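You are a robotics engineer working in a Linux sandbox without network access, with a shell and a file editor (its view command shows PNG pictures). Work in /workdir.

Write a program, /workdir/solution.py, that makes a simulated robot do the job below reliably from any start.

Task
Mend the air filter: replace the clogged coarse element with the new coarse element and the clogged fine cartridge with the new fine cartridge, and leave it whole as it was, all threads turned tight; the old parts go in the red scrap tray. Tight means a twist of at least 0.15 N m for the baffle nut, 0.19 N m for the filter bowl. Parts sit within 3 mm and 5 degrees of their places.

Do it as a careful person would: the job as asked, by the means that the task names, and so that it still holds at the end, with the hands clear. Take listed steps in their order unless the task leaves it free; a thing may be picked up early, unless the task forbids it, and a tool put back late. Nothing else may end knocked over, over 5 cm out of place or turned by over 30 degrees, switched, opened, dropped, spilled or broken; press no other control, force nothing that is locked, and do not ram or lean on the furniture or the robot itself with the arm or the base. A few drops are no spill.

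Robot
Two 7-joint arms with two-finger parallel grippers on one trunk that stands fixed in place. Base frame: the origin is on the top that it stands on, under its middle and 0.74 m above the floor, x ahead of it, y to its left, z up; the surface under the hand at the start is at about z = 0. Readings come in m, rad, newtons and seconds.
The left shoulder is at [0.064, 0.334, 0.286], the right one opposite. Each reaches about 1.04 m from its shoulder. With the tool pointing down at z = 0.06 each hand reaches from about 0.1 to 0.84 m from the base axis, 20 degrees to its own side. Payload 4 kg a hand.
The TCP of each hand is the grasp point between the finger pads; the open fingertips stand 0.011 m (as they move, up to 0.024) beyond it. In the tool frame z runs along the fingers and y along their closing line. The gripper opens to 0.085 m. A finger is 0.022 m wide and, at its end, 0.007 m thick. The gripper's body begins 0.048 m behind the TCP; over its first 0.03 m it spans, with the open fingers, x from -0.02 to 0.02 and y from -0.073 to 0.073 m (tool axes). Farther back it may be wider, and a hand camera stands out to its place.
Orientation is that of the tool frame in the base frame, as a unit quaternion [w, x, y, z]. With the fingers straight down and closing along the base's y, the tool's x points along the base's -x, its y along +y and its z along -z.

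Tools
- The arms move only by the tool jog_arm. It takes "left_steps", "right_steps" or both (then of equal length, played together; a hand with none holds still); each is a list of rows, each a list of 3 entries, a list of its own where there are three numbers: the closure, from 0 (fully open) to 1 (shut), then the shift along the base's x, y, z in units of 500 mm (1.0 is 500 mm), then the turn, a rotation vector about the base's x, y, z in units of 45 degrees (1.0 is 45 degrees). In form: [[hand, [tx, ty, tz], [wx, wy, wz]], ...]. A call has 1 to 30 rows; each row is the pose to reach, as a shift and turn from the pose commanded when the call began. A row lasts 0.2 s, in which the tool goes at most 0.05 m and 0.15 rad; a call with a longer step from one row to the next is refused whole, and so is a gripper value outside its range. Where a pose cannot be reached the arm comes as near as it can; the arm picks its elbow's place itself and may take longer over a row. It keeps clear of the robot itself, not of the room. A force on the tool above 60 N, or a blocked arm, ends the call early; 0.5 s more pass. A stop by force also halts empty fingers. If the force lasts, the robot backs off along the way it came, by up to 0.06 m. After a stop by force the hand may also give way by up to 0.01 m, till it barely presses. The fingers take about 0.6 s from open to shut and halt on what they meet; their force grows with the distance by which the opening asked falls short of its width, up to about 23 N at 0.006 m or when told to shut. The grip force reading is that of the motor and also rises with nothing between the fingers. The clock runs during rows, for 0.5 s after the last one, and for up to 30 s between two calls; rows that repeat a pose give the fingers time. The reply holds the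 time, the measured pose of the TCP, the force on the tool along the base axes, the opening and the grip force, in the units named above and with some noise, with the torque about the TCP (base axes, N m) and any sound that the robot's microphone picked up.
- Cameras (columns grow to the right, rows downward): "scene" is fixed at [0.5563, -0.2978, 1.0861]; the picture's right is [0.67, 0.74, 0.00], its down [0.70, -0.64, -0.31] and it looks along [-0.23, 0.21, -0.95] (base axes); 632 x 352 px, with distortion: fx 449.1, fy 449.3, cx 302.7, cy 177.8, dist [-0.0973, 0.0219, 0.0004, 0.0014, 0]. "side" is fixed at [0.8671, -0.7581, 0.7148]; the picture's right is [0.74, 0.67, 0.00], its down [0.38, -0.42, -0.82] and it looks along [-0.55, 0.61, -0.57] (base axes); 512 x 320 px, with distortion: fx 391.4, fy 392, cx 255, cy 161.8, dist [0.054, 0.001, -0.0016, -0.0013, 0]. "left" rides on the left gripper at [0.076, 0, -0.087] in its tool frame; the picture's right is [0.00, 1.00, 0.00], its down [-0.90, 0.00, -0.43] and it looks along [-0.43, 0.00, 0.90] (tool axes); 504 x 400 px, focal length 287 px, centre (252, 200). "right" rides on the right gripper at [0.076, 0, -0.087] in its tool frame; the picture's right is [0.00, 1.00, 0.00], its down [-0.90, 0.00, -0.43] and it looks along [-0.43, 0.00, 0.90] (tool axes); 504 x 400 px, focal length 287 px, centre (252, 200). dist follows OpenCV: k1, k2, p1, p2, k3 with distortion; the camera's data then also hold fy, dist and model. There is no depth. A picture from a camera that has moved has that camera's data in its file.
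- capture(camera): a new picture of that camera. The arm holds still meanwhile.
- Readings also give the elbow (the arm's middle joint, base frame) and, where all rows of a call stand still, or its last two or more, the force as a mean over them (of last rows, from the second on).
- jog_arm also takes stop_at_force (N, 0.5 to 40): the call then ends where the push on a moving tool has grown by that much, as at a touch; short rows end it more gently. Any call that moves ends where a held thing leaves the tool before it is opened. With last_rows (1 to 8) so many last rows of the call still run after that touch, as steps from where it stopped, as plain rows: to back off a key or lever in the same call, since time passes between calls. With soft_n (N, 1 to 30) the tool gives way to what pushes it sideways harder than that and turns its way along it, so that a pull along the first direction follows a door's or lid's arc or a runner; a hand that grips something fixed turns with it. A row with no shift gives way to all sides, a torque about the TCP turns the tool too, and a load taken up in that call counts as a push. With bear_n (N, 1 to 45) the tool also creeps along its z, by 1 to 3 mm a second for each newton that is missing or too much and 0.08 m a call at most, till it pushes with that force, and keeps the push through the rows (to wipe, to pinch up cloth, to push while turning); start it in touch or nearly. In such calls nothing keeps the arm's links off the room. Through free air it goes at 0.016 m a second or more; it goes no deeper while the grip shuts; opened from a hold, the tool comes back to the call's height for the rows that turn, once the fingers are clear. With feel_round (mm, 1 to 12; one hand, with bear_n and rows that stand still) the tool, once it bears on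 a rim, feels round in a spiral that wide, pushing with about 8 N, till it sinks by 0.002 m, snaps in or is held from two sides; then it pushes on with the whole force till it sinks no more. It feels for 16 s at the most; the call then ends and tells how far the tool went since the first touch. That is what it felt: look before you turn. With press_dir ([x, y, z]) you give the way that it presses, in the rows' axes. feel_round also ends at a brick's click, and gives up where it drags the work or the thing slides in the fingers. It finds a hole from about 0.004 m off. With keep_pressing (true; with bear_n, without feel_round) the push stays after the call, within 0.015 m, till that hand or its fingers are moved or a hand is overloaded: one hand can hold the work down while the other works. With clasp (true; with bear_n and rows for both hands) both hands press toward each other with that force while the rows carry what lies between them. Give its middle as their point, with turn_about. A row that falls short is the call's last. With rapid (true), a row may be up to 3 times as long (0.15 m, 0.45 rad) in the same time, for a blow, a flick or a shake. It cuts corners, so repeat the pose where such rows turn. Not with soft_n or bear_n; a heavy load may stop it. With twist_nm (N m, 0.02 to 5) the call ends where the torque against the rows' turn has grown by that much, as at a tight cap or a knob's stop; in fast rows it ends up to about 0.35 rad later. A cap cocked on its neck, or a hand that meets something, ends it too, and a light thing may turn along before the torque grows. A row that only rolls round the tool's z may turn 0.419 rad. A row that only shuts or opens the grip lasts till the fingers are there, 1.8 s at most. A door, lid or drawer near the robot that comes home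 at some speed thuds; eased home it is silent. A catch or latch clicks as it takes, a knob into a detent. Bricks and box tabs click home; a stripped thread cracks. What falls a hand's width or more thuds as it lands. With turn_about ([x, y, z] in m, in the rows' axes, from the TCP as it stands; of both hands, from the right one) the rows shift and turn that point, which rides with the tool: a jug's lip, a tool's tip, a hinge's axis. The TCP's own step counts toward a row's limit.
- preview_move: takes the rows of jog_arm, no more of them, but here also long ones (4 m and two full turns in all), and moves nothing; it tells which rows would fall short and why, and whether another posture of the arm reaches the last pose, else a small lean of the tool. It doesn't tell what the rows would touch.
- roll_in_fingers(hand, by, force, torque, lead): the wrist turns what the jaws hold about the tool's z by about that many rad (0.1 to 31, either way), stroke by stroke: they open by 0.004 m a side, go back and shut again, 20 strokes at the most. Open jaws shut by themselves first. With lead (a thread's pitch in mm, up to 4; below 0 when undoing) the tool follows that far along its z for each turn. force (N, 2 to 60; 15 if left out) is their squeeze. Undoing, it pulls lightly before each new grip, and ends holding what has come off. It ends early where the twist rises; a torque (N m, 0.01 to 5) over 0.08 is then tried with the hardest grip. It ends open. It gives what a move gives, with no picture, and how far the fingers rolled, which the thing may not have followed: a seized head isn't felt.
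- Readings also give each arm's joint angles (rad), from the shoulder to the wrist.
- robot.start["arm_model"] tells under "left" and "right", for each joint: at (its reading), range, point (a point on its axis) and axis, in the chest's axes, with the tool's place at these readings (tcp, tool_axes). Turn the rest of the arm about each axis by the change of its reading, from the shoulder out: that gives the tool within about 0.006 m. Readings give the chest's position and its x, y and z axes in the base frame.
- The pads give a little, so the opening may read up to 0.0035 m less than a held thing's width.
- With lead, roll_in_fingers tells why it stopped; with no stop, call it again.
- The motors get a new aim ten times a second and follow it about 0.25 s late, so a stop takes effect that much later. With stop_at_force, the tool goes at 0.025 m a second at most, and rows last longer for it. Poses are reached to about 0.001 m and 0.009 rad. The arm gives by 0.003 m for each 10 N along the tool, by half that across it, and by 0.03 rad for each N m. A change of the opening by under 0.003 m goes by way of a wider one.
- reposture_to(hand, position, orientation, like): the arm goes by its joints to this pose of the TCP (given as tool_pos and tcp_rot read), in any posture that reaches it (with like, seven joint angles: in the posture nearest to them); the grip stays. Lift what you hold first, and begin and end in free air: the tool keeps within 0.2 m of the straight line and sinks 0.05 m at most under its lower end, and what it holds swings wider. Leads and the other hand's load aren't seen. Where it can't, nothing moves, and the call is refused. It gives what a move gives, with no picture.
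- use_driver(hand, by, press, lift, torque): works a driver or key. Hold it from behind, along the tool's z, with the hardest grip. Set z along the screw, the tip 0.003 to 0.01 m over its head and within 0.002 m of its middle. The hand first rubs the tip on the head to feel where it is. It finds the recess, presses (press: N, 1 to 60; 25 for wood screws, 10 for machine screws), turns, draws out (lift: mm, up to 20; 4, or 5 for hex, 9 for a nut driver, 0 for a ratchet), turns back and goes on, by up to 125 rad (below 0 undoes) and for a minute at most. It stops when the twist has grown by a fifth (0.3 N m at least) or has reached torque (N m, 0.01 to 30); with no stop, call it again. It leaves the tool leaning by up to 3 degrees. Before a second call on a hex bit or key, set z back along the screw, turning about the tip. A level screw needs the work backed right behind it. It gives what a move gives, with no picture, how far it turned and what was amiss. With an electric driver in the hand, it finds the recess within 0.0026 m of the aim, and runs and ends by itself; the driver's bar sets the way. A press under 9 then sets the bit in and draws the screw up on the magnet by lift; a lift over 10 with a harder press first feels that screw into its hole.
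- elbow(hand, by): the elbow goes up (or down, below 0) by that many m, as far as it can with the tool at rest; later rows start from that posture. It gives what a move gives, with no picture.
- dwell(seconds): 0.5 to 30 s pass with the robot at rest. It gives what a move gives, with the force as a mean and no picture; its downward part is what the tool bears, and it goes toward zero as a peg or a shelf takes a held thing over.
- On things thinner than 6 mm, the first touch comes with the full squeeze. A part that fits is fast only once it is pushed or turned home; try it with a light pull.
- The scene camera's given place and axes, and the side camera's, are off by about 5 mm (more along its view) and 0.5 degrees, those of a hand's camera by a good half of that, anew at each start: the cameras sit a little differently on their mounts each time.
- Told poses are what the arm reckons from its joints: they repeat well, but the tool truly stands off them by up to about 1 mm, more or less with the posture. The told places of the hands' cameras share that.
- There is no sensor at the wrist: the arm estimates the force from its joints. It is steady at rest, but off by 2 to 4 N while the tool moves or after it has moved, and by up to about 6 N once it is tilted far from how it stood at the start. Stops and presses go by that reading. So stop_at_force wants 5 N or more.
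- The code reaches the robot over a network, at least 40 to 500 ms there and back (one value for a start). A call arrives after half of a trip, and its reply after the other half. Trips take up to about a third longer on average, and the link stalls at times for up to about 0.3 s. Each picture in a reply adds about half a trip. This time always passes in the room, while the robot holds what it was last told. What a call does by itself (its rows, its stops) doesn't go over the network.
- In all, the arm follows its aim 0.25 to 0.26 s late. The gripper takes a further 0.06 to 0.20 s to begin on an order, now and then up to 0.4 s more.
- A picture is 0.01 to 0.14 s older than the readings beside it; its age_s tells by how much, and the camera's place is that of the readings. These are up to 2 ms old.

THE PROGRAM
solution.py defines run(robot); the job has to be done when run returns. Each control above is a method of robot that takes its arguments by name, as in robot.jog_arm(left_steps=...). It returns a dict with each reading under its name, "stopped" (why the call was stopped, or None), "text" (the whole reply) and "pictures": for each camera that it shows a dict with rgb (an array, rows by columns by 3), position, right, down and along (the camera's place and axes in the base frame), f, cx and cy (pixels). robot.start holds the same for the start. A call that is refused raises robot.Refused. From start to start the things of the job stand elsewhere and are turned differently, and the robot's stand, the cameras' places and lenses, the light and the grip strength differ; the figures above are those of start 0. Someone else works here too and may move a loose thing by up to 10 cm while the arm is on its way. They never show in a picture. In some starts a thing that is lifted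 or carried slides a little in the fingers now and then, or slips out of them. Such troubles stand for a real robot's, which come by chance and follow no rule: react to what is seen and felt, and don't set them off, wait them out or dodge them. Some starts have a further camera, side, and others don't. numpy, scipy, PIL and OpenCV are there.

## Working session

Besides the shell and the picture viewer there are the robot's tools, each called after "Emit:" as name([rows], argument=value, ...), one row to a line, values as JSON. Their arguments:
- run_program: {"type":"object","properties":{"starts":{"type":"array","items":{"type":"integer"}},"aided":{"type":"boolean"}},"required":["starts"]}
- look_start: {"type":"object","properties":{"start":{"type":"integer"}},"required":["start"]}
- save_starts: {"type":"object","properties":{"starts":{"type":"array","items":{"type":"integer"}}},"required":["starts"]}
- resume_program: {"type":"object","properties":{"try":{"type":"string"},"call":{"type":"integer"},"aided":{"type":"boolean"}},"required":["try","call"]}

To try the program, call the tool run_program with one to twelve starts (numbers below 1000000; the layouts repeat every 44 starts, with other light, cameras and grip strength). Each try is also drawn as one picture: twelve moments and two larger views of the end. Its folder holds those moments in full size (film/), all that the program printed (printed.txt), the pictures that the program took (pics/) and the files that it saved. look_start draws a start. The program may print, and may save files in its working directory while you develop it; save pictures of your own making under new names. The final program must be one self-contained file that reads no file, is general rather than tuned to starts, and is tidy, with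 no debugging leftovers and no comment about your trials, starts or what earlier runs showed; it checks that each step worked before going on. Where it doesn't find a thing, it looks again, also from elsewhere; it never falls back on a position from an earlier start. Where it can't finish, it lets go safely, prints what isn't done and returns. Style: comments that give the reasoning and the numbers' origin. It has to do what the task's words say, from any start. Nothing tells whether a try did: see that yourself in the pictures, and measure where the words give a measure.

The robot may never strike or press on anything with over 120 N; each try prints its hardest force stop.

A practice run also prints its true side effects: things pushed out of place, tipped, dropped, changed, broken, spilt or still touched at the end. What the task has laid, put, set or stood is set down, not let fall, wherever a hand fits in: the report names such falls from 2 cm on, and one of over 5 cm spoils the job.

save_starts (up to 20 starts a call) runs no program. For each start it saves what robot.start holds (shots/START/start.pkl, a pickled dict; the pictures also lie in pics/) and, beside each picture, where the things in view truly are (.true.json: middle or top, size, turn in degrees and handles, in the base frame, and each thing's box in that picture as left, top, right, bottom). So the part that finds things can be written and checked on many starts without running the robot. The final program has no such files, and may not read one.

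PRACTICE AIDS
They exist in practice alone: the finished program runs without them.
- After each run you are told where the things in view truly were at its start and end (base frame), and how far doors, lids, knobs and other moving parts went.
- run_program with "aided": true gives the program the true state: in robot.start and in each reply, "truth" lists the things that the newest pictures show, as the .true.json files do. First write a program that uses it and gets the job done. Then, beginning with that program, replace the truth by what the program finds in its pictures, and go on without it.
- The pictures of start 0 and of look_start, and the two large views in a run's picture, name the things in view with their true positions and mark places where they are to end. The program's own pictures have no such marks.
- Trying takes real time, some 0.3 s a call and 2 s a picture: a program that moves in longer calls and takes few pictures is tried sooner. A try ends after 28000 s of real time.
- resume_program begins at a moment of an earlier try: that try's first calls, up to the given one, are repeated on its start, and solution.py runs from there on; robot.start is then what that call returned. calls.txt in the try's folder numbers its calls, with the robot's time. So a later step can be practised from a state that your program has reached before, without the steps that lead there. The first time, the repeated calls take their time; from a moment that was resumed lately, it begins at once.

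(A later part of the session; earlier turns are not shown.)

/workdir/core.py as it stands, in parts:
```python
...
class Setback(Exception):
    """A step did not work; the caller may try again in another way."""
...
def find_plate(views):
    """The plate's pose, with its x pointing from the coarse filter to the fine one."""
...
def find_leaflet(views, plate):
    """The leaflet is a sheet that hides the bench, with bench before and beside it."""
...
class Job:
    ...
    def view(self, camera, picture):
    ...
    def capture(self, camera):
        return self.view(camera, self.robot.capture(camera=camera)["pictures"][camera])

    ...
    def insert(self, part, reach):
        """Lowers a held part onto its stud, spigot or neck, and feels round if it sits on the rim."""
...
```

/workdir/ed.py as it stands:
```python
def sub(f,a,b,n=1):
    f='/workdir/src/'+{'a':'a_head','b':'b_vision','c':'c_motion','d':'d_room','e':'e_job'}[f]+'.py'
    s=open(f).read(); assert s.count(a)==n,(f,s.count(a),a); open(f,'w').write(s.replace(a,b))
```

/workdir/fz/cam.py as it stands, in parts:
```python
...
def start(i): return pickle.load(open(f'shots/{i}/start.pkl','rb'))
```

```bash
cd /workdir && cat src/d_room.py
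```

```text
# ---------------------------------------------------------------------------------------- room

class Room:
    """What is known of the workplace."""

    def __init__(self):
        self.plate = self.tray = self.leaflet = self.bin = None     # poses (x, y, yaw)
        self.bin_score = 0.2                # how well the bin has been seen
        self.extent = np.zeros((2, 2))      # the bench's corners in the plate's frame
        self.cells = grid(np.arange(-0.7, 1.1, 0.02), np.arange(-1.0, 1.0, 0.02), [0])
        self.bare = np.zeros(len(self.cells), bool)     # cells that were seen to be plain bench
        self.taken = []         # places where a load has met something that was not seen
        self.coarse, self.fine = Station(-1, (0.003, 0.106)), Station(1, (0.006, 0.083))
        self.coarse_bowl = Part("coarse filter's bowl", BOWL, ("dark",), self.coarse, "filter")
        self.fine_bowl = Part("fine filter's bowl", BOWL, ("dark",), self.fine, "filter")
        self.nut = Part("baffle nut", NUT, ("blue",), self.coarse, "filter")
        self.old_element = Part("clogged element", ELEMENT, ("brown",), self.coarse, "filter")
        self.new_element = Part("new element", ELEMENT, ("white",), self.coarse, "lost")
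        self.old_cartridge = Part("clogged cartridge", CARTRIDGE, ("brown", "dark"), self.fine,
                                  "filter")
        self.new_cartridge = Part("new cartridge", CARTRIDGE, ("green", "dark"), self.fine, "lost")
        self.parts = [self.coarse_bowl, self.fine_bowl, self.nut, self.old_element,
                      self.new_element, self.old_cartridge, self.new_cartridge]

    def set_plate(self, pose):
        self.plate = pose
        for station in (self.coarse, self.fine):
            self.set_station(station, placed(pose, [station.side * STATION_OFFSET, 0, 0])[0, 0])

    def set_station(self, station, centre):
        station.centre = at_height(centre, 0)
        for part in self.parts:
            if part.station is station and part.place == "filter":
                self.seat(part)

    def seat(self, part):
        part.place, part.axis = "filter", UP
        part.foot = at_height(part.station.centre, part.kind.seat)

    def local(self, pose, points):
        return (points - at_height(pose, 0)) @ spin(pose[2])

    def within(self, pose, half, points):
        return (np.abs(self.local(pose, points)[..., :2]) < half[:2]).all(axis=-1)

    def on_bench(self, points):
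        flat = self.local(self.plate, points)[..., :2]
        return ((flat > self.extent[0]) & (flat < self.extent[1])).all(axis=-1)

    def under_leaflet(self, points):
        if self.leaflet is None:
            return np.zeros(len(points), bool)
        return (np.abs(self.local(self.leaflet, points)[:, :2] - (0, 0.1)) < (0.2, 0.08)).all(axis=1)

    def raster(self, height):
        """Points 4 mm apart all over the bench, in rows and columns."""
        x, y = np.meshgrid(*(np.arange(low, high, 0.004) for low, high in self.extent.T))
        return np.dstack([x, y, np.full_like(x, height)]) @ spin(self.plate[2]).T + at_height(self.plate, 0)

    def in_tray(self, point):
        return self.tray is not None and self.within(self.tray, TRAY, point)

    def allowed(self, points):
        """Those of the points at which a part may be set down."""
        circles = [(point, 0.04) for point in self.taken]
        circles += [(part.middle, 0.14) for part in self.parts if part.crowded]
        for middle, radius in circles:
            points = points[np.linalg.norm((points - middle)[:, :2], axis=1) > radius]
        return points

    def floor(self, point):
        """The height of what would carry a part that had come to rest at this point."""
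        if self.within(self.plate, (0.088, 0.034), point):
            return HOUSING_TOP
        return PLATE[2] * self.within(self.plate, PLATE, point) + TRAY_FLOOR * self.in_tray(point)

    def landing(self, kind, foot, axis):
        """The foot and axis with which a part comes to rest, if it is let go at this pose."""
        middle, stands = foot + axis * kind.height / 2, abs(axis[2]) > 0.5
        sense = 1 if kind.reversible else np.sign(axis[2])
        axis = sense * UP if stands else unit(at_height(axis, 0))
        height = self.floor(middle) + (kind.height / 2 if stands else kind.radius)
        return at_height(middle, height) - axis * kind.height / 2, axis

    def hide_decoys(self, view):
        """The brass ports and the leaflet's drawings look like parts; a part may show against them."""
        for side in (-1, 1):
            port = grid((side * 0.088, side * 0.11), (-0.009, 0.009), (0.026, 0.044))
            view.hide_hull(placed(self.plate, port)[0], 7)
        if self.leaflet is not None:
            corners = [leaflet_face((-1.04, 1.04), (-0.02, 1.03)),
                       grid((-LEAFLET[0], LEAFLET[0]), [0.193], [0])]
            view.hide_hull(placed(self.leaflet, np.vstack(corners))[0], 7)

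    def note_bin(self, view):
        """Keeps the best sight of the parts bin. One from afar is never the best there can be."""
        limit = 0.62 if view.position[2] > 0.55 else 1.0
        seeds = view.blobs("orange", 0.06, 0.002, 0.1, 3)
        seeds = seeds[self.on_bench(seeds) & ~self.within(self.plate, PLATE + 0.08, seeds)]
        if self.bin_score < limit:
            score, pose = find_box(view, "orange", BIN, seeds)
            if score > self.bin_score:
                self.bin, self.bin_score = pose, min(score, limit)

    def note_bench(self, view):
        """Widens the known extent of the bench, and notes where it is bare."""
        points = self.local(self.plate, bench_points(view))[:, :2]
        if len(points) > 200:
            low, high = np.percentile(points, (0.1, 99.9), axis=0)
            self.extent = np.array([np.minimum(self.extent[0], low), np.maximum(self.extent[1], high)])
        self.bare |= view.read(view.colours["bench"] * view.open, self.cells) > 0.8

    def note_clutter(self, view, point):
        """Notes what a close view shows to be other than bench, within a hand's width of a point."""
        near = np.linalg.norm((self.cells - point)[:, :2], axis=1) < 0.05
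        self.bare &= ~(near & (view.read((1 - view.colours["bench"]) * view.open, self.cells) > 0.8))

    def filter_body(self):
        return [block(self.plate, (0, 0, 0), PLATE, 0.002),
                block(self.plate, (0, 0, 0), (0.088, 0.035, HOUSING_TOP), 0.003),   # housings
                block(self.plate, (0, 0, 0), (0.085, 0.05, 0.03), 0.002),           # their clamps
                block(self.plate, (0, 0, 0.035), (0.11, 0.009, 0.009), 0.003)]      # their ports

    def solids(self, skip=()):
        """All that the arms must keep clear of, but for the parts and stations in skip."""
        solids = [rod(*item) for item in MAST]
        if self.plate is None:      # nothing is known yet, so all that is low counts as taken
            return solids + [box(np.zeros(3), (2, 2, 0.28), np.eye(3), 0)]
        # The bench stands in a corner: walls run behind the leaflet and beyond the fine filter's end.
        solids += [block(self.plate, (self.extent[1, 0] + 0.5, 0, 0), (0.5, 3, 3), 0),
                   block(self.plate, (0, self.extent[1, 1] + 0.51, 0), (3, 0.5, 3), 0)]
        solids += self.filter_body()
        if self.leaflet is not None:    # its face, its back and the hollow between them
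            solids += [block(self.leaflet, LEAFLET * (0, 0.5, 0.5), (LEAFLET[0], 0.002, 0.153), 0.012,
                             -np.pi / 6),
                       block(self.leaflet, (0, 0.172, 0.13), (LEAFLET[0], 0.02, 0.133), 0.012),
                       block(self.leaflet, (0, 0.12, 0), (LEAFLET[0], 0.06, 0.09), 0.012)]
        for x, y in ((-1, 0), (1, 0), (0, -1), (0, 1)) if self.tray is not None else ():
            solids.append(block(self.tray, (TRAY - 0.003) * (x, y, 0),
                                np.where((x, y, 0), 0.003, TRAY), 0.004))
        if self.bin is not None:        # a poor fit may be off by 0.07 m, a good one by 0.015 m
            solids.append(block(self.bin, (0, 0, 0), BIN,
                                np.interp(self.bin_score, (0.45, 0.65), (0.07, 0.015))))
        for station in (self.coarse, self.fine):
            if station not in skip:
                solids.append(drum(station.centre, UP, 0.022, 0.071, 0.002))        # the neck
                solids.append(drum(station.centre, UP, *station.pin, 0.002))
        solids += [drum(part.foot, part.axis, part.kind.radius, part.kind.height, 0.003)
                   for part in self.parts
                   if part.place in ("filter", "bench", "tray") and part not in skip
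                   and not (part.place == "filter" and part.station in skip)]
        return solids


# ------------------------------------------------------------------------------------ planning

LYING = (np.pi / 2, -np.pi / 2)     # how far a part is tipped when it lies


@dataclass
class Reach:
    """A pose to work at, which the hand enters and leaves along a straight line."""
    arm: Arm
    pos: np.ndarray
    rot: np.ndarray
    lift: np.ndarray        # from it to where the hand arrives
    opening: float          # of the fingers, when they are not holding
    postures: np.ndarray    # above it, and at it
    cost: float
    turn: float = 0.0       # how far the hand may roll there

    @property
    def above(self):
        return self.pos + self.lift


def in_field(pos, rot, points):
    """For each pose of a hand, which points are in its camera's picture, clear of the fingers."""
    local = (points - pos[:, None]) @ rot - CAMERA
    along, down = local @ (-0.43, 0, 0.9), local @ (-0.9, 0, -0.43)
    return (np.abs(local[..., 1]) < 0.7 * along) & (np.abs(down + 0.25 * along) < 0.3 * along)


class Planner:
    """Chooses poses that an arm can reach with room to spare."""

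    def __init__(self, room, arms):
        self.room, self.arms = room, arms
        self.failed = []        # reaches that the hand did not get to, so others are better

    def other(self, arm):
        return self.arms[arm is self.arms[0]]

    def solids(self, arm, skip=()):
        """Of the other arm only the column counts here; the rest of it can make way."""
        return self.room.solids(skip) + [rod(*item) for item in column(self.other(arm).chain)]

    def furniture(self, skip=()):
        return self.room.solids(skip) + [rod(*item) for arm in self.arms for item in column(arm.chain)]

    def rate(self, arm, pos, rot, lift, on_hand, skip, slack=0.0):
        """Postures above and at each pose, and a cost that grows as room gets short."""
        pos, chain, solids = np.broadcast_to(pos, (len(rot), 3)), arm.chain, self.solids(arm, skip)
        (high, low), cost = np.full((2, len(rot), 7), np.nan), np.full(len(rot), np.inf)
        hand = on_hand[:, :3] @ rot.transpose(0, 2, 1) + pos[:, None]
        good = gaps(solids, hand, on_hand[:, 3]).min(axis=1) + slack > 0
        if good.any():
            low[good] = chain.inverse(pos[good], rot[good])
            good &= chain.usable(low)
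        if good.any():
            high[good] = chain.inverse((pos + lift)[good], rot[good], low[good])
            good &= chain.usable(high)
        if good.any():
            way = np.linspace(low[good], high[good], 4).reshape(-1, 7)
            room, height = (value.reshape(4, -1) for value in arm.clearance(way, on_hand, solids))
            clear = (room + slack * np.array([[1], [1], [0.5], [0]]) > 0) & (height > -0.001)
            cost[good] = np.where(clear.all(axis=0),
                                  3 * np.maximum(1 - room.min(axis=0) / 0.025, 0) ** 2
                                  + 0.05 * high[good, 6] ** 2
                                  + 0.1 * np.abs(high[good, 6] - arm.joints[6]), np.inf)
        for reach in self.failed:
            near = (np.linalg.norm(pos - reach.pos, axis=1) < 0.06) & (reach.arm is arm)
            cost += near * (1 + 2 * ((rot * reach.rot).sum(axis=(1, 2)) > 1 + 2 * np.cos(0.45)))
        return np.stack([high, low], axis=1), cost

    def sweep(self, arm, pos, height, opening, skip, turns):
        """An upright reach at which the hand can roll by one of the turns, the larger the better."""
        count, lift = 32, height * UP
        rot = hand_rotation(np.arange(count) * TURN / count)
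        postures, cost = self.rate(arm, pos, rot, lift, hand_balls(opening), skip)
        options = []
        for turn in turns:
            steps = round(turn / TURN * count)
            worst = np.max([np.roll(cost, -step) for step in range(min(steps, 0), max(steps, 0) + 1)],
                           axis=0) + 0.3 * cost + abs(turns[0]) - abs(turn)
            k = np.argmin(worst)
            options.append(Reach(arm, pos, rot[k], lift, opening, postures[k], worst[k],
                                 steps * TURN / count))
        best = min(options, key=lambda reach: reach.cost)
        return best if np.isfinite(best.cost) else None

    def at_filter(self, part, arm, sense):
        """The reach for taking a part off the filter (sense 1) or putting it on (sense -1)."""
        kind, station = part.kind, part.station
        # Up there a load clears the pin and the parts beneath it, and empty fingers clear the part.
        lift = max(station.pin[1] - kind.seat, kind.height - kind.grip + 0.021) + 0.02
        turns = sense * np.array([2.75, 2.35, 1.95, 1.55, 1.0] if kind.pitch else [0.0])
        return self.sweep(arm, at_height(station.centre, kind.seat + kind.grip), lift,
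                          kind.width + 0.018, (station,), turns)

    def from_above(self, part, arm, foot):
        """The reach for taking a standing part with two grips that cross."""
        kind = part.kind
        options = [self.sweep(arm, foot + kind.grip * UP, HOVER - kind.grip, kind.width + spare,
                              (part,), (1.57, -1.57, 1.0, -1.0)) for spare in (0.024, 0.014)]
        options = [reach for reach in options if reach]
        return min(options, key=lambda reach: reach.cost - 80 * reach.opening, default=None)

    def ways(self, part, cramped):
        """The ways of holding a part: the leans, yaws and rolls that will do, and points on it.

        In a cramped place the hand may be rolled round a lying part, and a bowl taken by its plug.
        """
        kind, heading = part.kind, np.arctan2(part.axis[1], part.axis[0])
        leans = (0, 0.3, -0.3, 0.6, -0.6, 0.8, -0.8, 1.0) + cramped * (-1.0,)
        if not part.lying:
            return [(leans, np.arange(24) * TURN / 24, [0], [part.foot + (kind.grip - PINCH) * UP])]
        shares = (1, 0.7, 1.3) + cramped * (0.4, 1.6)
        rolls = (0,) + cramped * (-0.45, -0.25, 0.25, 0.45)
        # One end may be propped up, but a grip as low as for a level part does no harm.
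        foot = at_height(part.foot, self.room.floor(part.middle) + kind.radius)
        axis = at_height(part.axis, 0)
        points = foot + np.outer(shares, axis * min(kind.height / 2, 0.04))
< truncated lines 275-305 >
            lowest = level + 0.003 + 0.006 * np.cos(lean) + 0.012 * np.abs(np.sin(lean))
            pos[:, 2] = np.maximum(pos[:, 2], lowest)
            pos -= PINCH * rot[:, :, 2]
            # Into a cramped place the hand comes along its fingers, else straight down.
            way_out = -rot[:, :, 2] if cramped else UP[None]
            lift = way_out * np.clip((HOVER - pos[:, 2:]) / way_out[:, 2:], 0.07, 0.13)
            best, span = {}, part.span(pos[0], rot[0])
            for spare in (0.022, 0.012):
                opening = span + spare
                postures, cost = self.rate(arm, pos, rot, lift, hand_balls(opening), (part,), slack)
                cost[self.spoiled(part, pos, rot, span, opening)] = np.inf
                cost += (2 * np.abs(lean) + 3 * np.abs(roll) + 80 * (0.022 - spare)
                         + (span != kind.width) + (which > 0) + (which > 2))
                for k in np.flatnonzero(np.isfinite(cost)):
                    if lean[k] not in best or cost[k] < best[lean[k]].cost:
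                        best[lean[k]] = Reach(arm, pos[k], rot[k], lift[k], opening, postures[k],
                                              cost[k])
            reaches += best.values()
        return reaches

    def unhooking(self, arm):
        """The level shift, if any, after which a load can be lifted without catching on anything."""
        balls = arm.on_hand()
        shifts = np.vstack([0 * UP, 0.03 * spin(np.arange(16) * TURN / 16)[:, :, 0]])
        way = np.linspace(0.002 * UP, shifts + 0.002 * UP, 4)
        way = np.vstack([way, np.linspace(way[-1], shifts + 0.06 * arm.way_out, 8)])
        room = gaps(self.furniture(), way[:, :, None] + balls[:, :3] @ arm.rot.T + arm.pos, balls[:, 3])
        overlap = np.maximum(-room.min(axis=2), 0).mean(axis=0)
        return shifts[np.argmin(overlap + 0.05 * np.linalg.norm(shifts, axis=1))]

    def placings(self, arm, part, hold, spots, tips, lift=0.065 * UP):
        """Reaches that set a held part down on spots (point, cost), tipped so far; best first."""
        points, costs = (np.array([spot[k] for spot in spots]) for k in (0, 1))
        kind, (foot, axis), reaches = part.kind, hold, []
        end_on = abs(axis[1]) > 0.7
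        opening = (kind.height if end_on else kind.width) + 0.016
        balls = np.vstack([hand_balls(opening), part_balls(kind, foot, axis)])
        # The fingertips may touch down first, if the part is then only a few mm above the bench.
        # A grasp is planned with a smaller gap, since the hold will not be just as foreseen.
        gap = 0.012 if part.place == "hand" else 0.009
        for tipped in tips if len(points) else ():
            lean = (np.arctan2(axis[0], -axis[2]) + tipped + np.pi) % TURN - np.pi
            if end_on:      # it stays level however the hand leans
                lean = 0.0 if tipped == LYING[0] else np.inf
            if abs(lean) > 1.3:
                continue
            which, yaws = grid(range(len(points)), np.arange(16) * TURN / 16).T
            which, rot = which.astype(int), hand_rotation(yaws, lean)
            middle = foot + axis * kind.height / 2
            height = kind.height / 2 * abs(np.cos(tipped)) + kind.radius * abs(np.sin(tipped))
            below = (balls[:, 3] - (balls[:, :3] - middle) @ rot[0, 2]).max()
            pos = points[which] + np.clip(below, height, height + gap) * UP - rot @ middle
            postures, cost = self.rate(arm, pos, rot, lift, balls, (part,))
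            reaches += [Reach(arm, pos[k], rot[k], lift, opening, postures[k], cost[k] + costs[which[k]])
                        for k in np.flatnonzero(np.isfinite(cost))]
        return sorted(reaches, key=lambda reach: reach.cost)

    def in_tray(self, arm, part, hold):
        """The reach that puts a held part in the tray: standing, else a little aslant, else lying."""
        if sum(reach.arm is arm and self.room.in_tray(reach.pos) for reach in self.failed) == 3:
            return None     # the other arm may have a better way there
        offsets = grid(np.linspace(-0.057, 0.057, 7), np.linspace(-0.036, 0.036, 5), [TRAY_FLOOR])
        spots = [(point, 3 * np.linalg.norm(point - part.station.centre))
                 for point in self.room.allowed(placed(self.room.tray, offsets)[0])]
        for tips in ((0, np.pi), (0.16, -0.16), LYING):
            for reach in self.placings(arm, part, hold, spots, tips, 0.055 * UP):
                return reach
        return None

    def spots(self, part, arms):
        """Free places on the bench that these arms reach, the roomiest near its filter first."""
        room = self.room
        shape = len(np.unique(room.cells[:, 0])), -1
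        # Gaps left by small things close up; a hand's width is kept from the bench's edge.
        bare = cv2.morphologyEx(room.bare.reshape(shape).astype(np.uint8), cv2.MORPH_CLOSE,
                                np.ones((3, 3), np.uint8))
        cells = room.allowed(room.cells[cv2.erode(bare, np.ones((5, 5), np.uint8)).ravel() > 0])
        edge = room.local(room.plate, cells)[:, :2]
        edge = np.minimum(edge - room.extent[0], room.extent[1] - edge).min(axis=1)
        solids = self.furniture((part,))
        space = np.min([gaps(solids, cells + height * UP, 0) for height in (0.01, 0.06, 0.13)], axis=0)
        cost = (3 * np.linalg.norm(cells - part.station.centre, axis=1)
                + 3 * ramp(space, 0.11, 0.04) ** 2 + ramp(edge, 0.13, 0.05))
        cost[(space < 0.045) | (edge < 0.05)] = np.inf
        for arm in arms:
            out = np.linalg.norm((cells - arm.chain.points[0])[:, :2], axis=1)
            cost += ramp(out, 0.3, 0.24) + ramp(out, 0.6, 0.7) + np.where(
                (out < 0.245) | (out > 0.7), np.inf, 0)
        chosen = []
        for k in np.argsort(cost)[:np.isfinite(cost).sum()]:
            if all(np.linalg.norm(cells[k] - cells[j]) > 0.035 for j in chosen):
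                chosen.append(k)
            if len(chosen) == 12:
                break
        return list(zip(cells[chosen], cost[chosen]))

    def handy_spots(self, part, giver, taker):
        """Free places from which the taker can pick the part up from above; and dearer, others."""
        handy = []
        for point, cost in self.spots(part, [giver, taker]):
            reach = self.from_above(part, taker, point)
            handy += [(point, cost + reach.cost)] if reach else []
            if len(handy) == 4:
                break
        return handy + [(point, cost + 8) for point, cost in self.spots(part, [giver])[::2]]

    def standing(self, arm, part, hold, spots):
        return self.placings(arm, part, hold, spots, (0, np.pi) if part.kind.reversible else (0,))

    def any_grasps(self, part, taker):
        """Either arm's grasps, the best first, each with the hold that it gives."""
        grasps = []
        for cramped in (False, True):
            if all(reach.cost > 4 for reach in grasps):
                grasps += [reach for arm in self.arms for reach in self.grasps(part, arm, cramped)]
        grasps.sort(key=lambda reach: reach.cost + 1.5 * (reach.arm is not taker))
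        return [(reach, part.hold(reach.pos, reach.rot)) for reach in grasps]

    def erecting(self, part, grasps, spots):
        """The one of the grasps after which a part is best stood on one of that arm's spots."""
        best, least = None, np.inf
        for reach, hold in grasps:
            # A part that is hemmed in is better moved first than grasped aslant with no room to spare.
            if reach.cost < min(least, grasps[0][0].cost + 4):
                for place in self.standing(reach.arm, part, hold, spots[reach.arm])[:1]:
                    if reach.cost + place.cost < least:
                        best, least = reach, reach.cost + place.cost
        return best

    def aside(self, arm, part, hold, taker):
        """The reach that leaves a held part handy for the taker.

        It is stood up if the hold allows that, or else laid so that the next grasp will.
        """
        spots = {arm: self.handy_spots(part, arm, taker)}
        for reach in self.standing(arm, part, hold, spots[arm]):
            return reach
        spots[self.other(arm)] = self.handy_spots(part, self.other(arm), taker)
        options = self.placings(arm, part, hold, spots[arm], LYING)
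        fresh, tried = [], [part]       # laying it down as it was would gain nothing
        for reach in options:
            foot, axis = self.room.landing(part.kind, reach.pos + reach.rot @ hold[0], reach.rot @ hold[1])
            if len(fresh) < 24 and not any(np.linalg.norm(foot - laid.foot) < 0.1 and axis @ laid.axis > 0.8
                                           for laid in tried):
                fresh.append(reach)
                tried.append(replace(part, place="bench", foot=foot, axis=axis))
                grasps = [grasp for grasp in self.any_grasps(tried[-1], taker) if grasp[0].cost < 3.5]
                if self.erecting(tried[-1], grasps, spots):
                    return reach
        return next(iter(fresh or options or self.placings(arm, part, hold, spots[arm], [np.pi])), None)

    def shifting(self, part, taker):
        """A grasp after which a part can be left handier for the taker; standing, if possible."""
        grasps = self.any_grasps(part, taker)
        spots = {arm: self.handy_spots(part, arm, taker) for arm in {reach.arm for reach, _ in grasps}}
        return self.erecting(part, grasps, spots) or next(
            (reach for reach, hold in grasps
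             if self.placings(reach.arm, part, hold, spots[reach.arm], LYING + (0,))), None)

    def for_fitting(self, part, taker):
        """A grasp, and whether it is the last: one that holds the part upright and centred."""
        reach = part.upright and self.from_above(part, taker, part.foot)
        return (reach, True) if reach and reach.cost < 4 else (self.shifting(part, taker), False)

    def for_scrapping(self, part, taker):
        """A grasp, and whether it is the last: one with which the part can go in the tray."""
        for reach, hold in self.any_grasps(part, taker)[:8]:
            if self.in_tray(reach.arm, part, hold):
                return reach, True
        return self.shifting(part, taker), False

    def work_zone(self, arm):
        """The space that an arm is likely to need, as solids."""
        room = self.room
        points = [room.coarse.centre, room.fine.centre]
        points += [part.foot for part in room.parts if part.place == "bench"]
        points += [] if room.tray is None else [room.tray]
        shoulder = arm.chain.points[1]
        return [solid for point in points for solid in (
            rod(at_height(point, 0), at_height(point, 0.45), 0.09),
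            rod(at_height(point, 0.45), at_height((shoulder + at_height(point, 0)) / 2, 0.65), 0.06))]

    def rests(self, arm, needed):
        """Postures in which an idle arm is less in the other's way than now, the best first."""
        chain, now = arm.chain, arm.joints
        bearing, out, height = grid(np.arange(24) * TURN / 24, (0.2, 0.3, 0.42), (0.34, 0.44)).T
        pos = at_height(chain.points[0], 0) + out[:, None] * spin(bearing)[:, :, 0] + np.outer(height, UP)
        joints = chain.inverse(pos, hand_rotation(bearing))
        joints = np.vstack([joints * [1, 1, 1, 1, 1, 1, 0] + [0, 0, 0, 0, 0, 0, roll]
                            for roll in (-1.6, 0, 1.6)])
        joints = np.vstack([now, joints[chain.usable(joints)]])
        centres, radii = arm_balls(chain, joints, arm.on_hand())
        solids = self.solids(arm) + self.other(arm).solids()
        room = arm.clearance(joints, arm.on_hand(), solids)[0]
        cost = (30 * ramp(gaps(needed, centres, radii).min(axis=1), 0.06, -0.06)
                + (ramp(gaps(self.work_zone(self.other(arm)), centres, radii), 0.1, -0.1) ** 2).sum(axis=1)
                + 2 * ramp(room, 0.06, 0.02) + 0.15 * np.linalg.norm(joints - now, axis=1))
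        cost[1:] += np.where(room[1:] > 0.02, 1.0, np.inf)
        joints, cost, staying = joints[cost < cost[0]], cost[cost < cost[0]], cost[0]
        if len(joints):     # one that lies beyond the mast or the other arm is hard to get to
            way = np.linspace(now, joints, 10)[2:].reshape(-1, 7)
            cost += 6 * (arm.clearance(way, arm.on_hand(), solids)[0].reshape(8, -1).min(axis=0) < 0)
        return [joints[k] for k in np.argsort(cost) if cost[k] < staying]

    def viewpoints(self, interest):
        """Reaches from which a hand camera sees most of the cells of interest, the best first."""
        cells, reaches = self.room.cells[interest > 0], []
        bearing, out, yaw = grid(np.arange(16) * TURN / 16, (0.27, 0.4, 0.55), np.arange(6) * TURN / 6).T
        rot = hand_rotation(bearing + yaw)
        for arm in self.arms:
            pos = at_height(arm.chain.points[0], 0.3) + out[:, None] * spin(bearing)[:, :, 0]
            postures, cost = self.rate(arm, pos, rot, 0.0, arm.on_hand(), ())
            effort = 1 + 0.1 * np.linalg.norm(postures[:, 0] - arm.joints, axis=1)
            gain = in_field(pos, rot, cells) @ interest[interest > 0] / effort
            reaches += [Reach(arm, pos[k], rot[k], 0.0, arm.opening, postures[k], -gain[k])
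                        for k in np.flatnonzero(cost < 1)]
        return sorted(reaches, key=lambda reach: reach.cost)

    def close_views(self, part):
        """Reaches from which a hand camera has a clear view of a part, the best first."""
        bearing, out, yaw, height, lean = grid(np.arange(8) * TURN / 8, (0.04, 0.12, 0.2),
                                               np.arange(8) * TURN / 8, (0.16, 0.25), (0, 0.5, -0.5)).T
        rot = hand_rotation(yaw, lean)
        pos = at_height(part.middle, 0) + out[:, None] * spin(bearing)[:, :, 0] + np.outer(height, UP)
        sight = pos + rot @ CAMERA - part.middle
        effort = 10 * np.linalg.norm(sight, axis=1) + np.abs(lean)
        end_on = np.abs(unit(sight) @ part.axis)
        if not part.sure:
            effort += 4 * ramp(end_on, 0.6, 0.4)
        if part.kind is BOWL:       # its collar is faint when seen through its dome
            effort += 3 * ramp(end_on, 0.85, 0.95)
        useful = np.flatnonzero(in_field(pos, rot, part.anchors).all(axis=1))
        rays = part.middle + np.linspace(0.15, 1, 18)[:, None, None] * sight[useful]
        effort[useful] += 4 * ramp(gaps(self.furniture((part,)), rays, 0).min(axis=0), 0.015, -0.005)
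        reaches = []
        for arm in self.arms:
            postures, cost = self.rate(arm, pos[useful], rot[useful], 0.0, arm.on_hand(), ())
            cost += effort[useful] + 2 * np.linalg.norm(pos[useful] - arm.pos, axis=1)
            reaches += [Reach(arm, pos[useful[k]], rot[useful[k]], 0.0, arm.opening, postures[k], cost[k])
                        for k in np.flatnonzero(np.isfinite(cost))]
        return sorted(reaches, key=lambda reach: reach.cost)
```

```bash
cd /workdir && sed -n 15,85p src/b_vision.py; cat mock.py | head -120; cat dev_log.py
```

```text
        self.position = np.array(picture["position"], float)
        self.axes = np.array([picture[name] for name in ("right", "down", "along")], float)
        self.focal = np.array([picture["f"], picture.get("fy", picture["f"])])
        self.centre = np.array([picture["cx"], picture["cy"]])
        self.lens = np.array(picture.get("dist", np.zeros(5)), float)
        self.logs = np.log(cv2.GaussianBlur(picture["rgb"].astype(np.float32), (0, 0), 0.7) + 4)
        self.sight = np.full(self.logs.shape[:2], 9, np.float32)    # how far till the robot hides it

        # The bench's blue paint is the reference for white and for brightness. Against grey it
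        # has 0.26 less red and 0.23 more blue than green, in logarithms.
        red, green, blue = np.moveaxis(self.logs, 2, 0)
        red, blue = red - green, blue - green
        bluest = np.percentile((blue - red)[::4, ::4], 90)
        paint = (blue - red > np.clip(bluest - 0.12, 0.15, 0.28)) & (blue > 0.03) & (green > 3.6)
        if paint.sum() > 500:
            red = red - np.median(red[paint]) - 0.26
            blue = blue - np.median(blue[paint]) + 0.23
        light = green - np.median(green[paint] if paint.sum() > 500 else green)
        # Shadows and sheen come and go, so light and dark are judged against what is around.
        size = 2 * int(0.018 * self.focal[0] / max(self.position[2], 0.15)) + 1
        around = cv2.medianBlur(np.clip(128 + 64 * light[::2, ::2], 0, 255).astype(np.uint8), size)
        relief = light - (cv2.resize(around, light.shape[::-1]).astype(np.float32) - 128) / 64
        cool = blue - red
        grey = ramp(np.hypot(red, blue + 0.04), 0.26, 0.16)
        dull = ramp(np.hypot(red + 0.1, blue - 0.12), 0.4, 0.27)
        self.colours = {
            "bench": ramp(cool, 0.2, 0.36) * ramp(blue, 0.02, 0.1) * ramp(light, -1.1, -0.8),
            "orange": ramp(blue, -0.1, -0.5) * ramp(red + blue, -0.05, -0.3) * ramp(red, -0.1, 0),
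            "red": ramp(red, 0.1, 0.45) * ramp(red + blue, -0.1, 0.1),
            "paper": grey * ramp(light, -0.1, 0.15),
            "white": grey * ramp(light, -0.45, -0.15),
            "green": ramp(red, -0.12, -0.35) * ramp(blue, 0.02, -0.15),
            "brown": ramp(cool, -0.1, -0.4) * ramp(cool, -1.5, -1.2) * ramp(red + blue, 0.35, 0.15),
            "blue": np.maximum(ramp(cool, 0.6, 0.85) * ramp(blue, 0.15, 0.3),
                               ramp(relief, 0.15, 0.3) * ramp(cool, 0.4, 0.5)),
            "dark": np.maximum(ramp(relief, -0.12, -0.4) * dull, grey * ramp(light, 0.1, -0.15)),
        }
        self.light = light

    @property
    def open(self):
        """1 where nothing is in the way at any distance, else 0."""
        return (self.sight > 8).astype(np.float32)

    def project(self, points):
        local = (points - self.position) @ self.axes.T
        flat = local[..., :2] / np.maximum(local[..., 2:], 0.01)
        x, y = flat[..., 0], flat[..., 1]
        k1, k2, p1, p2, k3 = self.lens
        r2 = np.minimum(x * x + y * y, 2.0)     # the lens model holds only inside the picture
        gain = 1 + r2 * (k1 + r2 * (k2 + r2 * k3))
        bent = np.stack([x * gain + 2 * p1 * x * y + p2 * (r2 + 2 * x * x),
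                         y * gain + 2 * p2 * x * y + p1 * (r2 + 2 * y * y)], axis=-1)
        return bent * self.focal + self.centre

    def ground(self, pixels, height=0.0):
        """Where the rays through these pixels meet a level plane."""
        flat = (np.reshape(pixels, (-1, 1, 2)) - self.centre) / self.focal
        flat = cv2.undistortPoints(flat, np.eye(3), self.lens)[:, 0]
        rays = np.column_stack([flat, np.ones(len(flat))]) @ self.axes
        reach = (height - self.position[2]) / np.minimum(rays[:, 2:], -0.05)
        return self.position + rays * reach

    def read(self, image, points):
        """An image's values at points in space; zero outside of the picture."""
        pixels = np.clip(self.project(points), -9, 9999).astype(np.float32)
        flat = pixels.reshape(-1, pixels.shape[-2], 2)
        values = np.vstack([cv2.remap(image, flat[k:k + 30000], None, cv2.INTER_LINEAR)
                            for k in range(0, len(flat), 30000)])
        return values.reshape(pixels.shape[:-1] + image.shape[2:])

import sys,time,traceback,os
os.environ['OMP_NUM_THREADS']='1';os.environ['OPENBLAS_NUM_THREADS']='1'
import numpy as np, cam, core
from core import *
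class Refused(Exception): pass
class Mock:
    Refused=Refused
    def __init__(s,i):
        s.start=cam.start(i); s.i=i; s.T=cam.truth(i); s.o,s.u,s.v=cam.frame(i)
        s.ch={h:Chain(s.start,h) for h in('left','right')}
        s.q={h:np.array(s.start[h+'_joint angles']) for h in s.ch}
        s.aim={h:[x[0] for x in s.ch[h].forward(s.q[h])[:2]] for h in s.ch}
        s.op={h:0.085 for h in s.ch}; s.held={h:None for h in s.ch}; s.t=0; s.n=0; s.log=[]; s.maxq3=0; s.repost=0; s.falls=[]; s.grips=0
        C,F=s.o-0.052*s.u,s.o+0.052*s.u
        def P(kind,xy,st,on): return dict(kind=kind,foot=at_height(xy,kind.seat if on else 0),st=st,on=on,rise=0.,axis=UP.copy())
        s.P={"coarse filter's bowl":P(BOWL,C,C,1),"fine filter's bowl":P(BOWL,F,F,1),'baffle nut':P(NUT,C,C,1),'clogged element':P(ELEMENT,C,C,1),'clogged cartridge':P(CARTRIDGE,F,F,1),
             'new element':P(ELEMENT,s.T['new coarse element']['centre'],C,0),'new cartridge':P(CARTRIDGE,s.T['new fine cartridge']['centre'],F,0)}
        s.tray=np.r_[s.T['red scrap tray']['centre'][:2],np.arctan2(s.u[1],s.u[0])] if 'red scrap tray' in s.T else np.r_[(s.o+0.26*s.u)[:2],np.arctan2(s.u[1],s.u[0])]
    def reply(s,stopped=None):
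        r=dict(stopped=stopped,text='',t=s.t); s.n+=1
        for h in s.ch:
            p,R=(x[0] for x in s.ch[h].forward(s.q[h])[:2])
            r[h+'_tool_pos']=p.tolist(); r[h+'_tcp_rot']=np.roll(Rotation.from_matrix(R).as_quat(),1).tolist(); r[h+'_joint angles']=s.q[h].tolist(); r[h+'_opening']=s.op[h]; r[h+'_contact_force']=[0,0,0]
        return r
    def ik(s,h,pos,rot):
        q=s.q[h].copy(); ch=s.ch[h]
        for _ in range(30):
            t,R,pts,ax=(x[0] for x in ch.forward(q))
            e=np.r_[pos-t,rotation_vector(rot@R.T)]
            if np.abs(e).max()<2e-5: break
            J=np.hstack([np.cross(ax,t-pts),ax]).T
            d=J.T@np.linalg.solve(J@J.T+1e-5*np.eye(6),e); q+=d/max(1,np.abs(d).max()/0.1)
            q=np.clip(q,ch.low,ch.high)
        s.q[h]=q; s.maxq3=max(s.maxq3,abs(q[2]))
    def pose(s,h): return [x[0] for x in s.ch[h].forward(s.q[h])[:2]]
    def grip(s,h,c):
        want=0.085*(1-c); p,R=s.pose(h)
        if s.held[h]:
            if want>s.op[h]:
                P=s.held[h][0]; s.held[h]=None; k=P['kind']; a=P['axis']; mid=P['foot']+a*k.height/2
                if mid[2]<0.06:
                    st=abs(a[2])>0.7; a=np.sign(1 if k.reversible else a[2])*UP if st else unit(at_height(a,0)); z=s.floor(mid)+(k.height/2 if st else k.radius)
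                    s.falls.append(mid[2]-z); P['axis']=a; P['foot']=at_height(mid,z)-a*k.height/2
            else: return
        for n,P in s.P.items():
            k=P['kind']; tip=p+0.017*R[:,2]; d=tip-P['foot']; al=d@P['axis']; w=k.height if abs(P['axis']@R[:,1])>0.7 else k.width
            if np.linalg.norm(d-al*P['axis'])<0.014 and 0<al<k.height+0.004 and want<w<s.op[h]+0.001:
                s.held[h]=(P,(P['foot']-p)@R,P['axis']@R); s.op[h]=w; s.grips+=1; return
        s.op[h]=want
    def floor(s,f): return 0.004 if (np.abs(((f-at_height(s.tray,0))@spin(s.tray[2]))[:2])<TRAY[:2]).all() else 0
    def support(s,P):
        f=P['foot']; k=P['kind']; a=P['axis']
        if np.linalg.norm((f-P['st'])[:2])<0.01: return k.seat+k.travel+max(0,-a[2])*k.height
        return s.floor(f)+max(0,-a[2])*k.height+k.radius*np.sqrt(max(0,1-a[2]**2))
    def jog_arm(s,left_steps=None,right_steps=None,stop_at_force=None,twist_nm=None,bear_n=None,feel_round=None):
        h='left' if left_steps else 'right'; rows=left_steps or right_steps
        if not 1<=len(rows)<=30: raise Refused('rows %d'%len(rows))
        p0,R0=s.aim[h]; lp,lR=p0,R0; tg=[]
        for c,t,w in rows:
            p,R=p0+0.5*np.array(t),rotation(np.array(w)*np.pi/4)@R0; rv=rotation_vector(R@lR.T)
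            roll=np.linalg.norm(np.cross(rv,R[:,2]))<0.01
            if np.linalg.norm(p-lp)>0.05 or np.linalg.norm(rv)>(0.419 if roll else 0.15) or not 0<=c<=1: raise Refused('step too long %.3f %.3f'%(np.linalg.norm(p-lp),np.linalg.norm(rv)))
            tg.append((c,p,R)); lp,lR=p,R
        s.t+=0.8
        for c,p,R in tg:
            cp,cR=s.pose(h); s.t+=max(0.2,np.linalg.norm(p-cp)/0.025 if stop_at_force else 0); stop=None; o=s.op[h]
            H=s.held[h]
            if H:
                P=H[0]; k=P['kind']; turn=rotation_vector(R@cR.T)[2]; foot=p+R@H[1]
                if k.pitch and np.linalg.norm((foot-P['st'])[:2])<0.01 and not P['on'] and P['foot'][2]<k.seat+k.travel+0.0005 and turn<-0.01: P['on']=1; P['rise']=k.travel
                if k.pitch and P['on']:
                    P['rise']+=turn*k.pitch/TURN
                    if P['rise']<0:
                        P['rise']=0
                        if twist_nm: stop='the torque grew by the amount asked'
                    if P['rise']>k.travel: P['on']=0
                    p=at_height(p,k.seat+P['rise']-(R@H[1])[2])
                else:
                    P['foot']=foot; P['axis']=R@H[2]; z=s.support(P)
                    if foot[2]<z:
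                        p=p+(z-foot[2])*UP
                        if stop_at_force: stop='the force on the tool changed by as much as was asked'
                P['foot']=p+R@H[1]
            s.ik(h,p,R); s.grip(h,c); s.t+=abs(s.op[h]-o)*12
            s.log.append((h,s.q['left'].copy(),s.q['right'].copy()))
            if stop: s.aim[h]=s.pose(h); return s.reply(stop)
        s.aim[h]=[p,R] if np.linalg.norm(s.pose(h)[0]-tg[-1][1])<0.0001 else list(tg[-1][1:])
        return s.reply()
    def reposture_to(s,hand,position,orientation,like):
        s.q[hand]=np.array(like); s.aim[hand]=s.pose(hand); s.t+=5; s.repost+=1
        if s.held[hand]: p,R=s.aim[hand]; s.held[hand][0]['foot']=p+R@s.held[hand][1]; s.held[hand][0]['axis']=R@s.held[hand][2]
        return s.reply()
    def roll_in_fingers(s,hand,by,force,torque):
        s.grip(hand,1); P=s.held[hand][0]; P['rise']-=by*P['kind'].pitch/TURN; s.t+=16; s.grip(hand,0.3); t=P['rise']<=0; P['rise']=max(P['rise'],0); s.aim[hand]=s.pose(hand)
        return s.reply('the twist at the wrist rose to the torque asked for' if t else None)
    def dwell(s,seconds): s.t+=seconds; return s.reply()
    def capture(s,camera): s.t+=0.5; return dict(pictures={camera:s.start['pictures'][camera]})
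Room.note_clutter=lambda *a: None
class MJob(Job):
    live=False
    def view(s,c,p):
        if not s.live: s.V=getattr(s,'V',{}); s.V[c]=super().view(c,p)
        return s.V[c]
    def prepare(s):
        s.survey(); s.live=True; m=s.robot; r=s.room
        s.seen=(r.tray is not None,r.new_element.place,r.new_cartridge.place,r.leaflet is not None,round(float(r.bin_score),2),r.extent.round(2).tolist())
        s.perr=np.r_[1000*(r.plate[:2]-m.o[:2]),np.degrees((r.plate[2]-np.arctan2(m.u[1],m.u[0])+np.pi)%TURN-np.pi)].round()
        r.set_plate(np.r_[m.o[:2],np.arctan2(m.u[1],m.u[0])])
        s.choose_arms(); s.approach(s.at_filter(r.coarse_bowl,1)); s.spot_tray(0)
        for p in (r.new_element,r.new_cartridge): s.spot_part(p,0)
    def spot_tray(s,v):
        if not s.live: return super().spot_tray(v)
        s.room.tray=s.robot.tray.copy(); return True
    def look_around(s,reach,skip=None): return s
    def shows(s,p): return True
    def look(s,c): s.robot.t+=0.5; return s.V['scene']
    def check_tray(s,v): pass
    def spot_part(s,part,v,near=0):
        if not s.live: return super().spot_part(part,v,near)
        part.foot=s.robot.P[part.name]['foot'].copy(); part.axis=s.robot.P[part.name]['axis'].copy(); part.sure=True


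# ---- DEV
import time as _time, traceback as _tb, sys as _sys
class Spy:
    def __init__(s, robot):
        s._r = robot; s.start = robot.start; s.Refused = robot.Refused; s.f = open('log.txt', 'w'); s.n = 0; s.t = robot.start['t']; s.truth = {}; s.cpu=_time.process_time(); s.q={h:robot.start[h+'_joint angles'] for h in ('left','right')}
        s.keep(robot.start)
    def keep(s, r):
        for t in r.get('truth', []) or []:
            if 'centre' in t: s.truth[t['name']] = t
    def log(s, *a): print(*a, file=s.f, flush=True)
    def __getattr__(s, name):
        def f(**k):
            s.n += 1; cpu=_time.process_time()-s.cpu
            who = []; fr = _sys._getframe(1)
            while fr and len(who) < 9:
                if fr.f_code.co_name not in ('call', 'send', 'follow', 'attempt', 'run', '<module>', '<genexpr>'): who.append(fr.f_code.co_name)
                if fr.f_code.co_name=='attempt': break
                fr = fr.f_back
            t0 = s.t; q0 = s.q.get(k.get('hand'))
            try: r = getattr(s._r, name)(**k)
            except Exception as e: s.log(s.n, 'REFUSED', name, e); raise
            s.keep(r); s.t = r.get('t', s.t)
            h = k.get('hand') or ('left' if 'left_steps' in k else 'right' if 'right_steps' in k else None)
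            out = '%3d %6.1f %s' % (s.n, s.t, '<'.join(who[:4]))
            if cpu>1.5: out+=' cpu%.0f'%cpu
            if h:
                R = Rotation.from_quat(np.roll(r[h + '_tcp_rot'], -1)).as_matrix(); q = r[h + '_joint angles']
                out += ' %s%s p(%.4f %.4f %.4f) y%.2f tl%.3f o%.4f F(%.0f %.0f %.0f) T%.2f q3 %.2f q7 %.2f' % (h[0], '' if name == 'jog_arm' else ':' + name[:4], *r[h + '_tool_pos'], np.arctan2(-R[1, 0], -R[0, 0]), np.arccos(min(1, -R[2, 2])), r[h + '_opening'], *r[h + '_contact_force'], r[h + '_wrist_torque'][2], q[2], q[6])
                if name=='jog_arm': out+=' n%d'%len(k[h+'_steps'])
                if name=='reposture_to': out+=' dq %.2f %.2f dt %.1f off %.2f'%(np.abs(np.array(q)-q0)[:6].max(),abs(q[6]-q0[6]),s.t-t0-cpu,np.abs(np.array(q)-k['like']).max())
                s.q[h]=q
            else: out += ' %s %s' % (name, k)
            if r.get('stopped'): out += ' STOP ' + r['stopped'][:70]
            for w in ('short', 'sound', 'felt', 'sank'):
                if w in r.get('text', ''):
                    i = r['text'].find(w); out += ' TXT ' + r['text'][max(0, i - 50):i + 90].replace('\n', ' '); break
            s.log(out); s.cpu=_time.process_time(); return r
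        return f
NAMES = {'new element': 'new coarse element', 'new cartridge': 'new fine cartridge', 'clogged element': 'clogged coarse element', 'clogged cartridge': 'clogged fine cartridge', 'baffle nut': 'baffle nut'}
class LJob(Job):
    def spot_part(s, part, views, near=0.0):
        ok = super().spot_part(part, views, near); t = s.robot.truth.get(NAMES.get(part.name))
        s.robot.log('   SPOT', part.name, ok, ok and part.middle.round(4), ok and part.axis.round(2), 'err', ok and t and (1000 * (part.middle - t['centre'])).round(1))
        return ok
    def map_room(s, views):
        super().map_room(views); r = s.room
        s.robot.log('   ROOM plate', r.plate.round(4), 'coarse', r.coarse.centre.round(4), 'tray', r.tray, 'leaf', r.leaflet, 'bin', r.bin, r.bin_score, r.extent.round(2).tolist())
    def attempt(s, step, *a):
        s.robot.log('STEP', step.__name__, [p.name for p in a]); return super().attempt(step, *a)
    def recover(s):
        s.robot.log('RECOVER'); return super().recover()
_init = Setback.__init__
def run(robot):
    spy = Spy(robot)
    def init(self, *a): _init(self, *a); spy.log('SETBACK', *a)
    Setback.__init__ = init
    LJob(spy).run(); print('t', round(spy.t), 'calls', spy.n)
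```

```bash
cd /workdir && cp -r src src_v5 && cat > /tmp/e1.py <<'EOF'
import sys; sys.path.insert(0,'/workdir')
from ed import sub
sub('e','''        leaflet = find_leaflet(views.values(), room.plate)
        room.leaflet = room.leaflet if leaflet is None else leaflet
''','''        if room.leaflet is None:    # the first sight is the best; later the arms are in the way
            room.leaflet = find_leaflet(views.values(), room.plate)
''')
sub('e','''            if swapped:
                room.extent = -room.extent[::-1]
''','''            if swapped:
                room.extent, room.leaflet = -room.extent[::-1], None
''')
sub('e','''        room = self.room
        views = {name: self.view(name, picture)
                 for name, picture in self.robot.start["pictures"].items()}
        for count in range(5):
            plate = find_plate(views.values())
''','''        room = self.room
        for count in range(5):
            views = {name: self.capture(name) for name in self.robot.start["pictures"]}
            plate = find_plate(views.values())
''')
sub('e','''            views = {name: self.capture(name) for name in views}
        raise Setback("the filter is nowhere''','''        raise Setback("the filter is nowhere''')
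EOF
python /tmp/e1.py && ./build.sh dev_log.py && sed -n 44,75p src/e_job.py && awk 'length>100{c++} END{print c}' core.py && awk 'length>104{c++} END{print c}' core.py; awk '{ if (length>m) m=length } END{print m}' core.py
```

```text
2298 solution.py
    def survey(self):
        """Finds the filter, and then the room around it."""
        room = self.room
        for count in range(5):
            views = {name: self.capture(name) for name in self.robot.start["pictures"]}
            plate = find_plate(views.values())
            if plate is not None:
                room.set_plate(plate)
                return self.map_room(views)
            # The arms hide it. Drawn in high up they show more, and turned they look another way.
            for arm in self.arms:
                shoulder = at_height(arm.chain.points[1], 0.42)
                self.move_high(arm, shoulder + (0.2 + 0.05 * count, 0, 0), count * TURN / 5)
        raise Setback("the filter is nowhere to be seen")

    def map_room(self, views):
        """Lines the fixed cameras up with the plate, and finds all else that these views show."""
        room = self.room
        for name in self.fixed:
            fit = fit_plate(views[name], room.plate)
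            if fit is not None:
                shift = at_height(room.plate - fit, 0)
                views[name].position += shift
                self.offsets[name] = self.offsets.get(name, 0) + shift
        if room.leaflet is None:    # the first sight is the best; later the arms are in the way
            room.leaflet = find_leaflet(views.values(), room.plate)
        for view in views.values():
            room.hide_decoys(view)
            room.note_bench(view)
        for view in views.values():
            room.note_bin(view)
        self.spot_tray(views.values())
62
16
109
```

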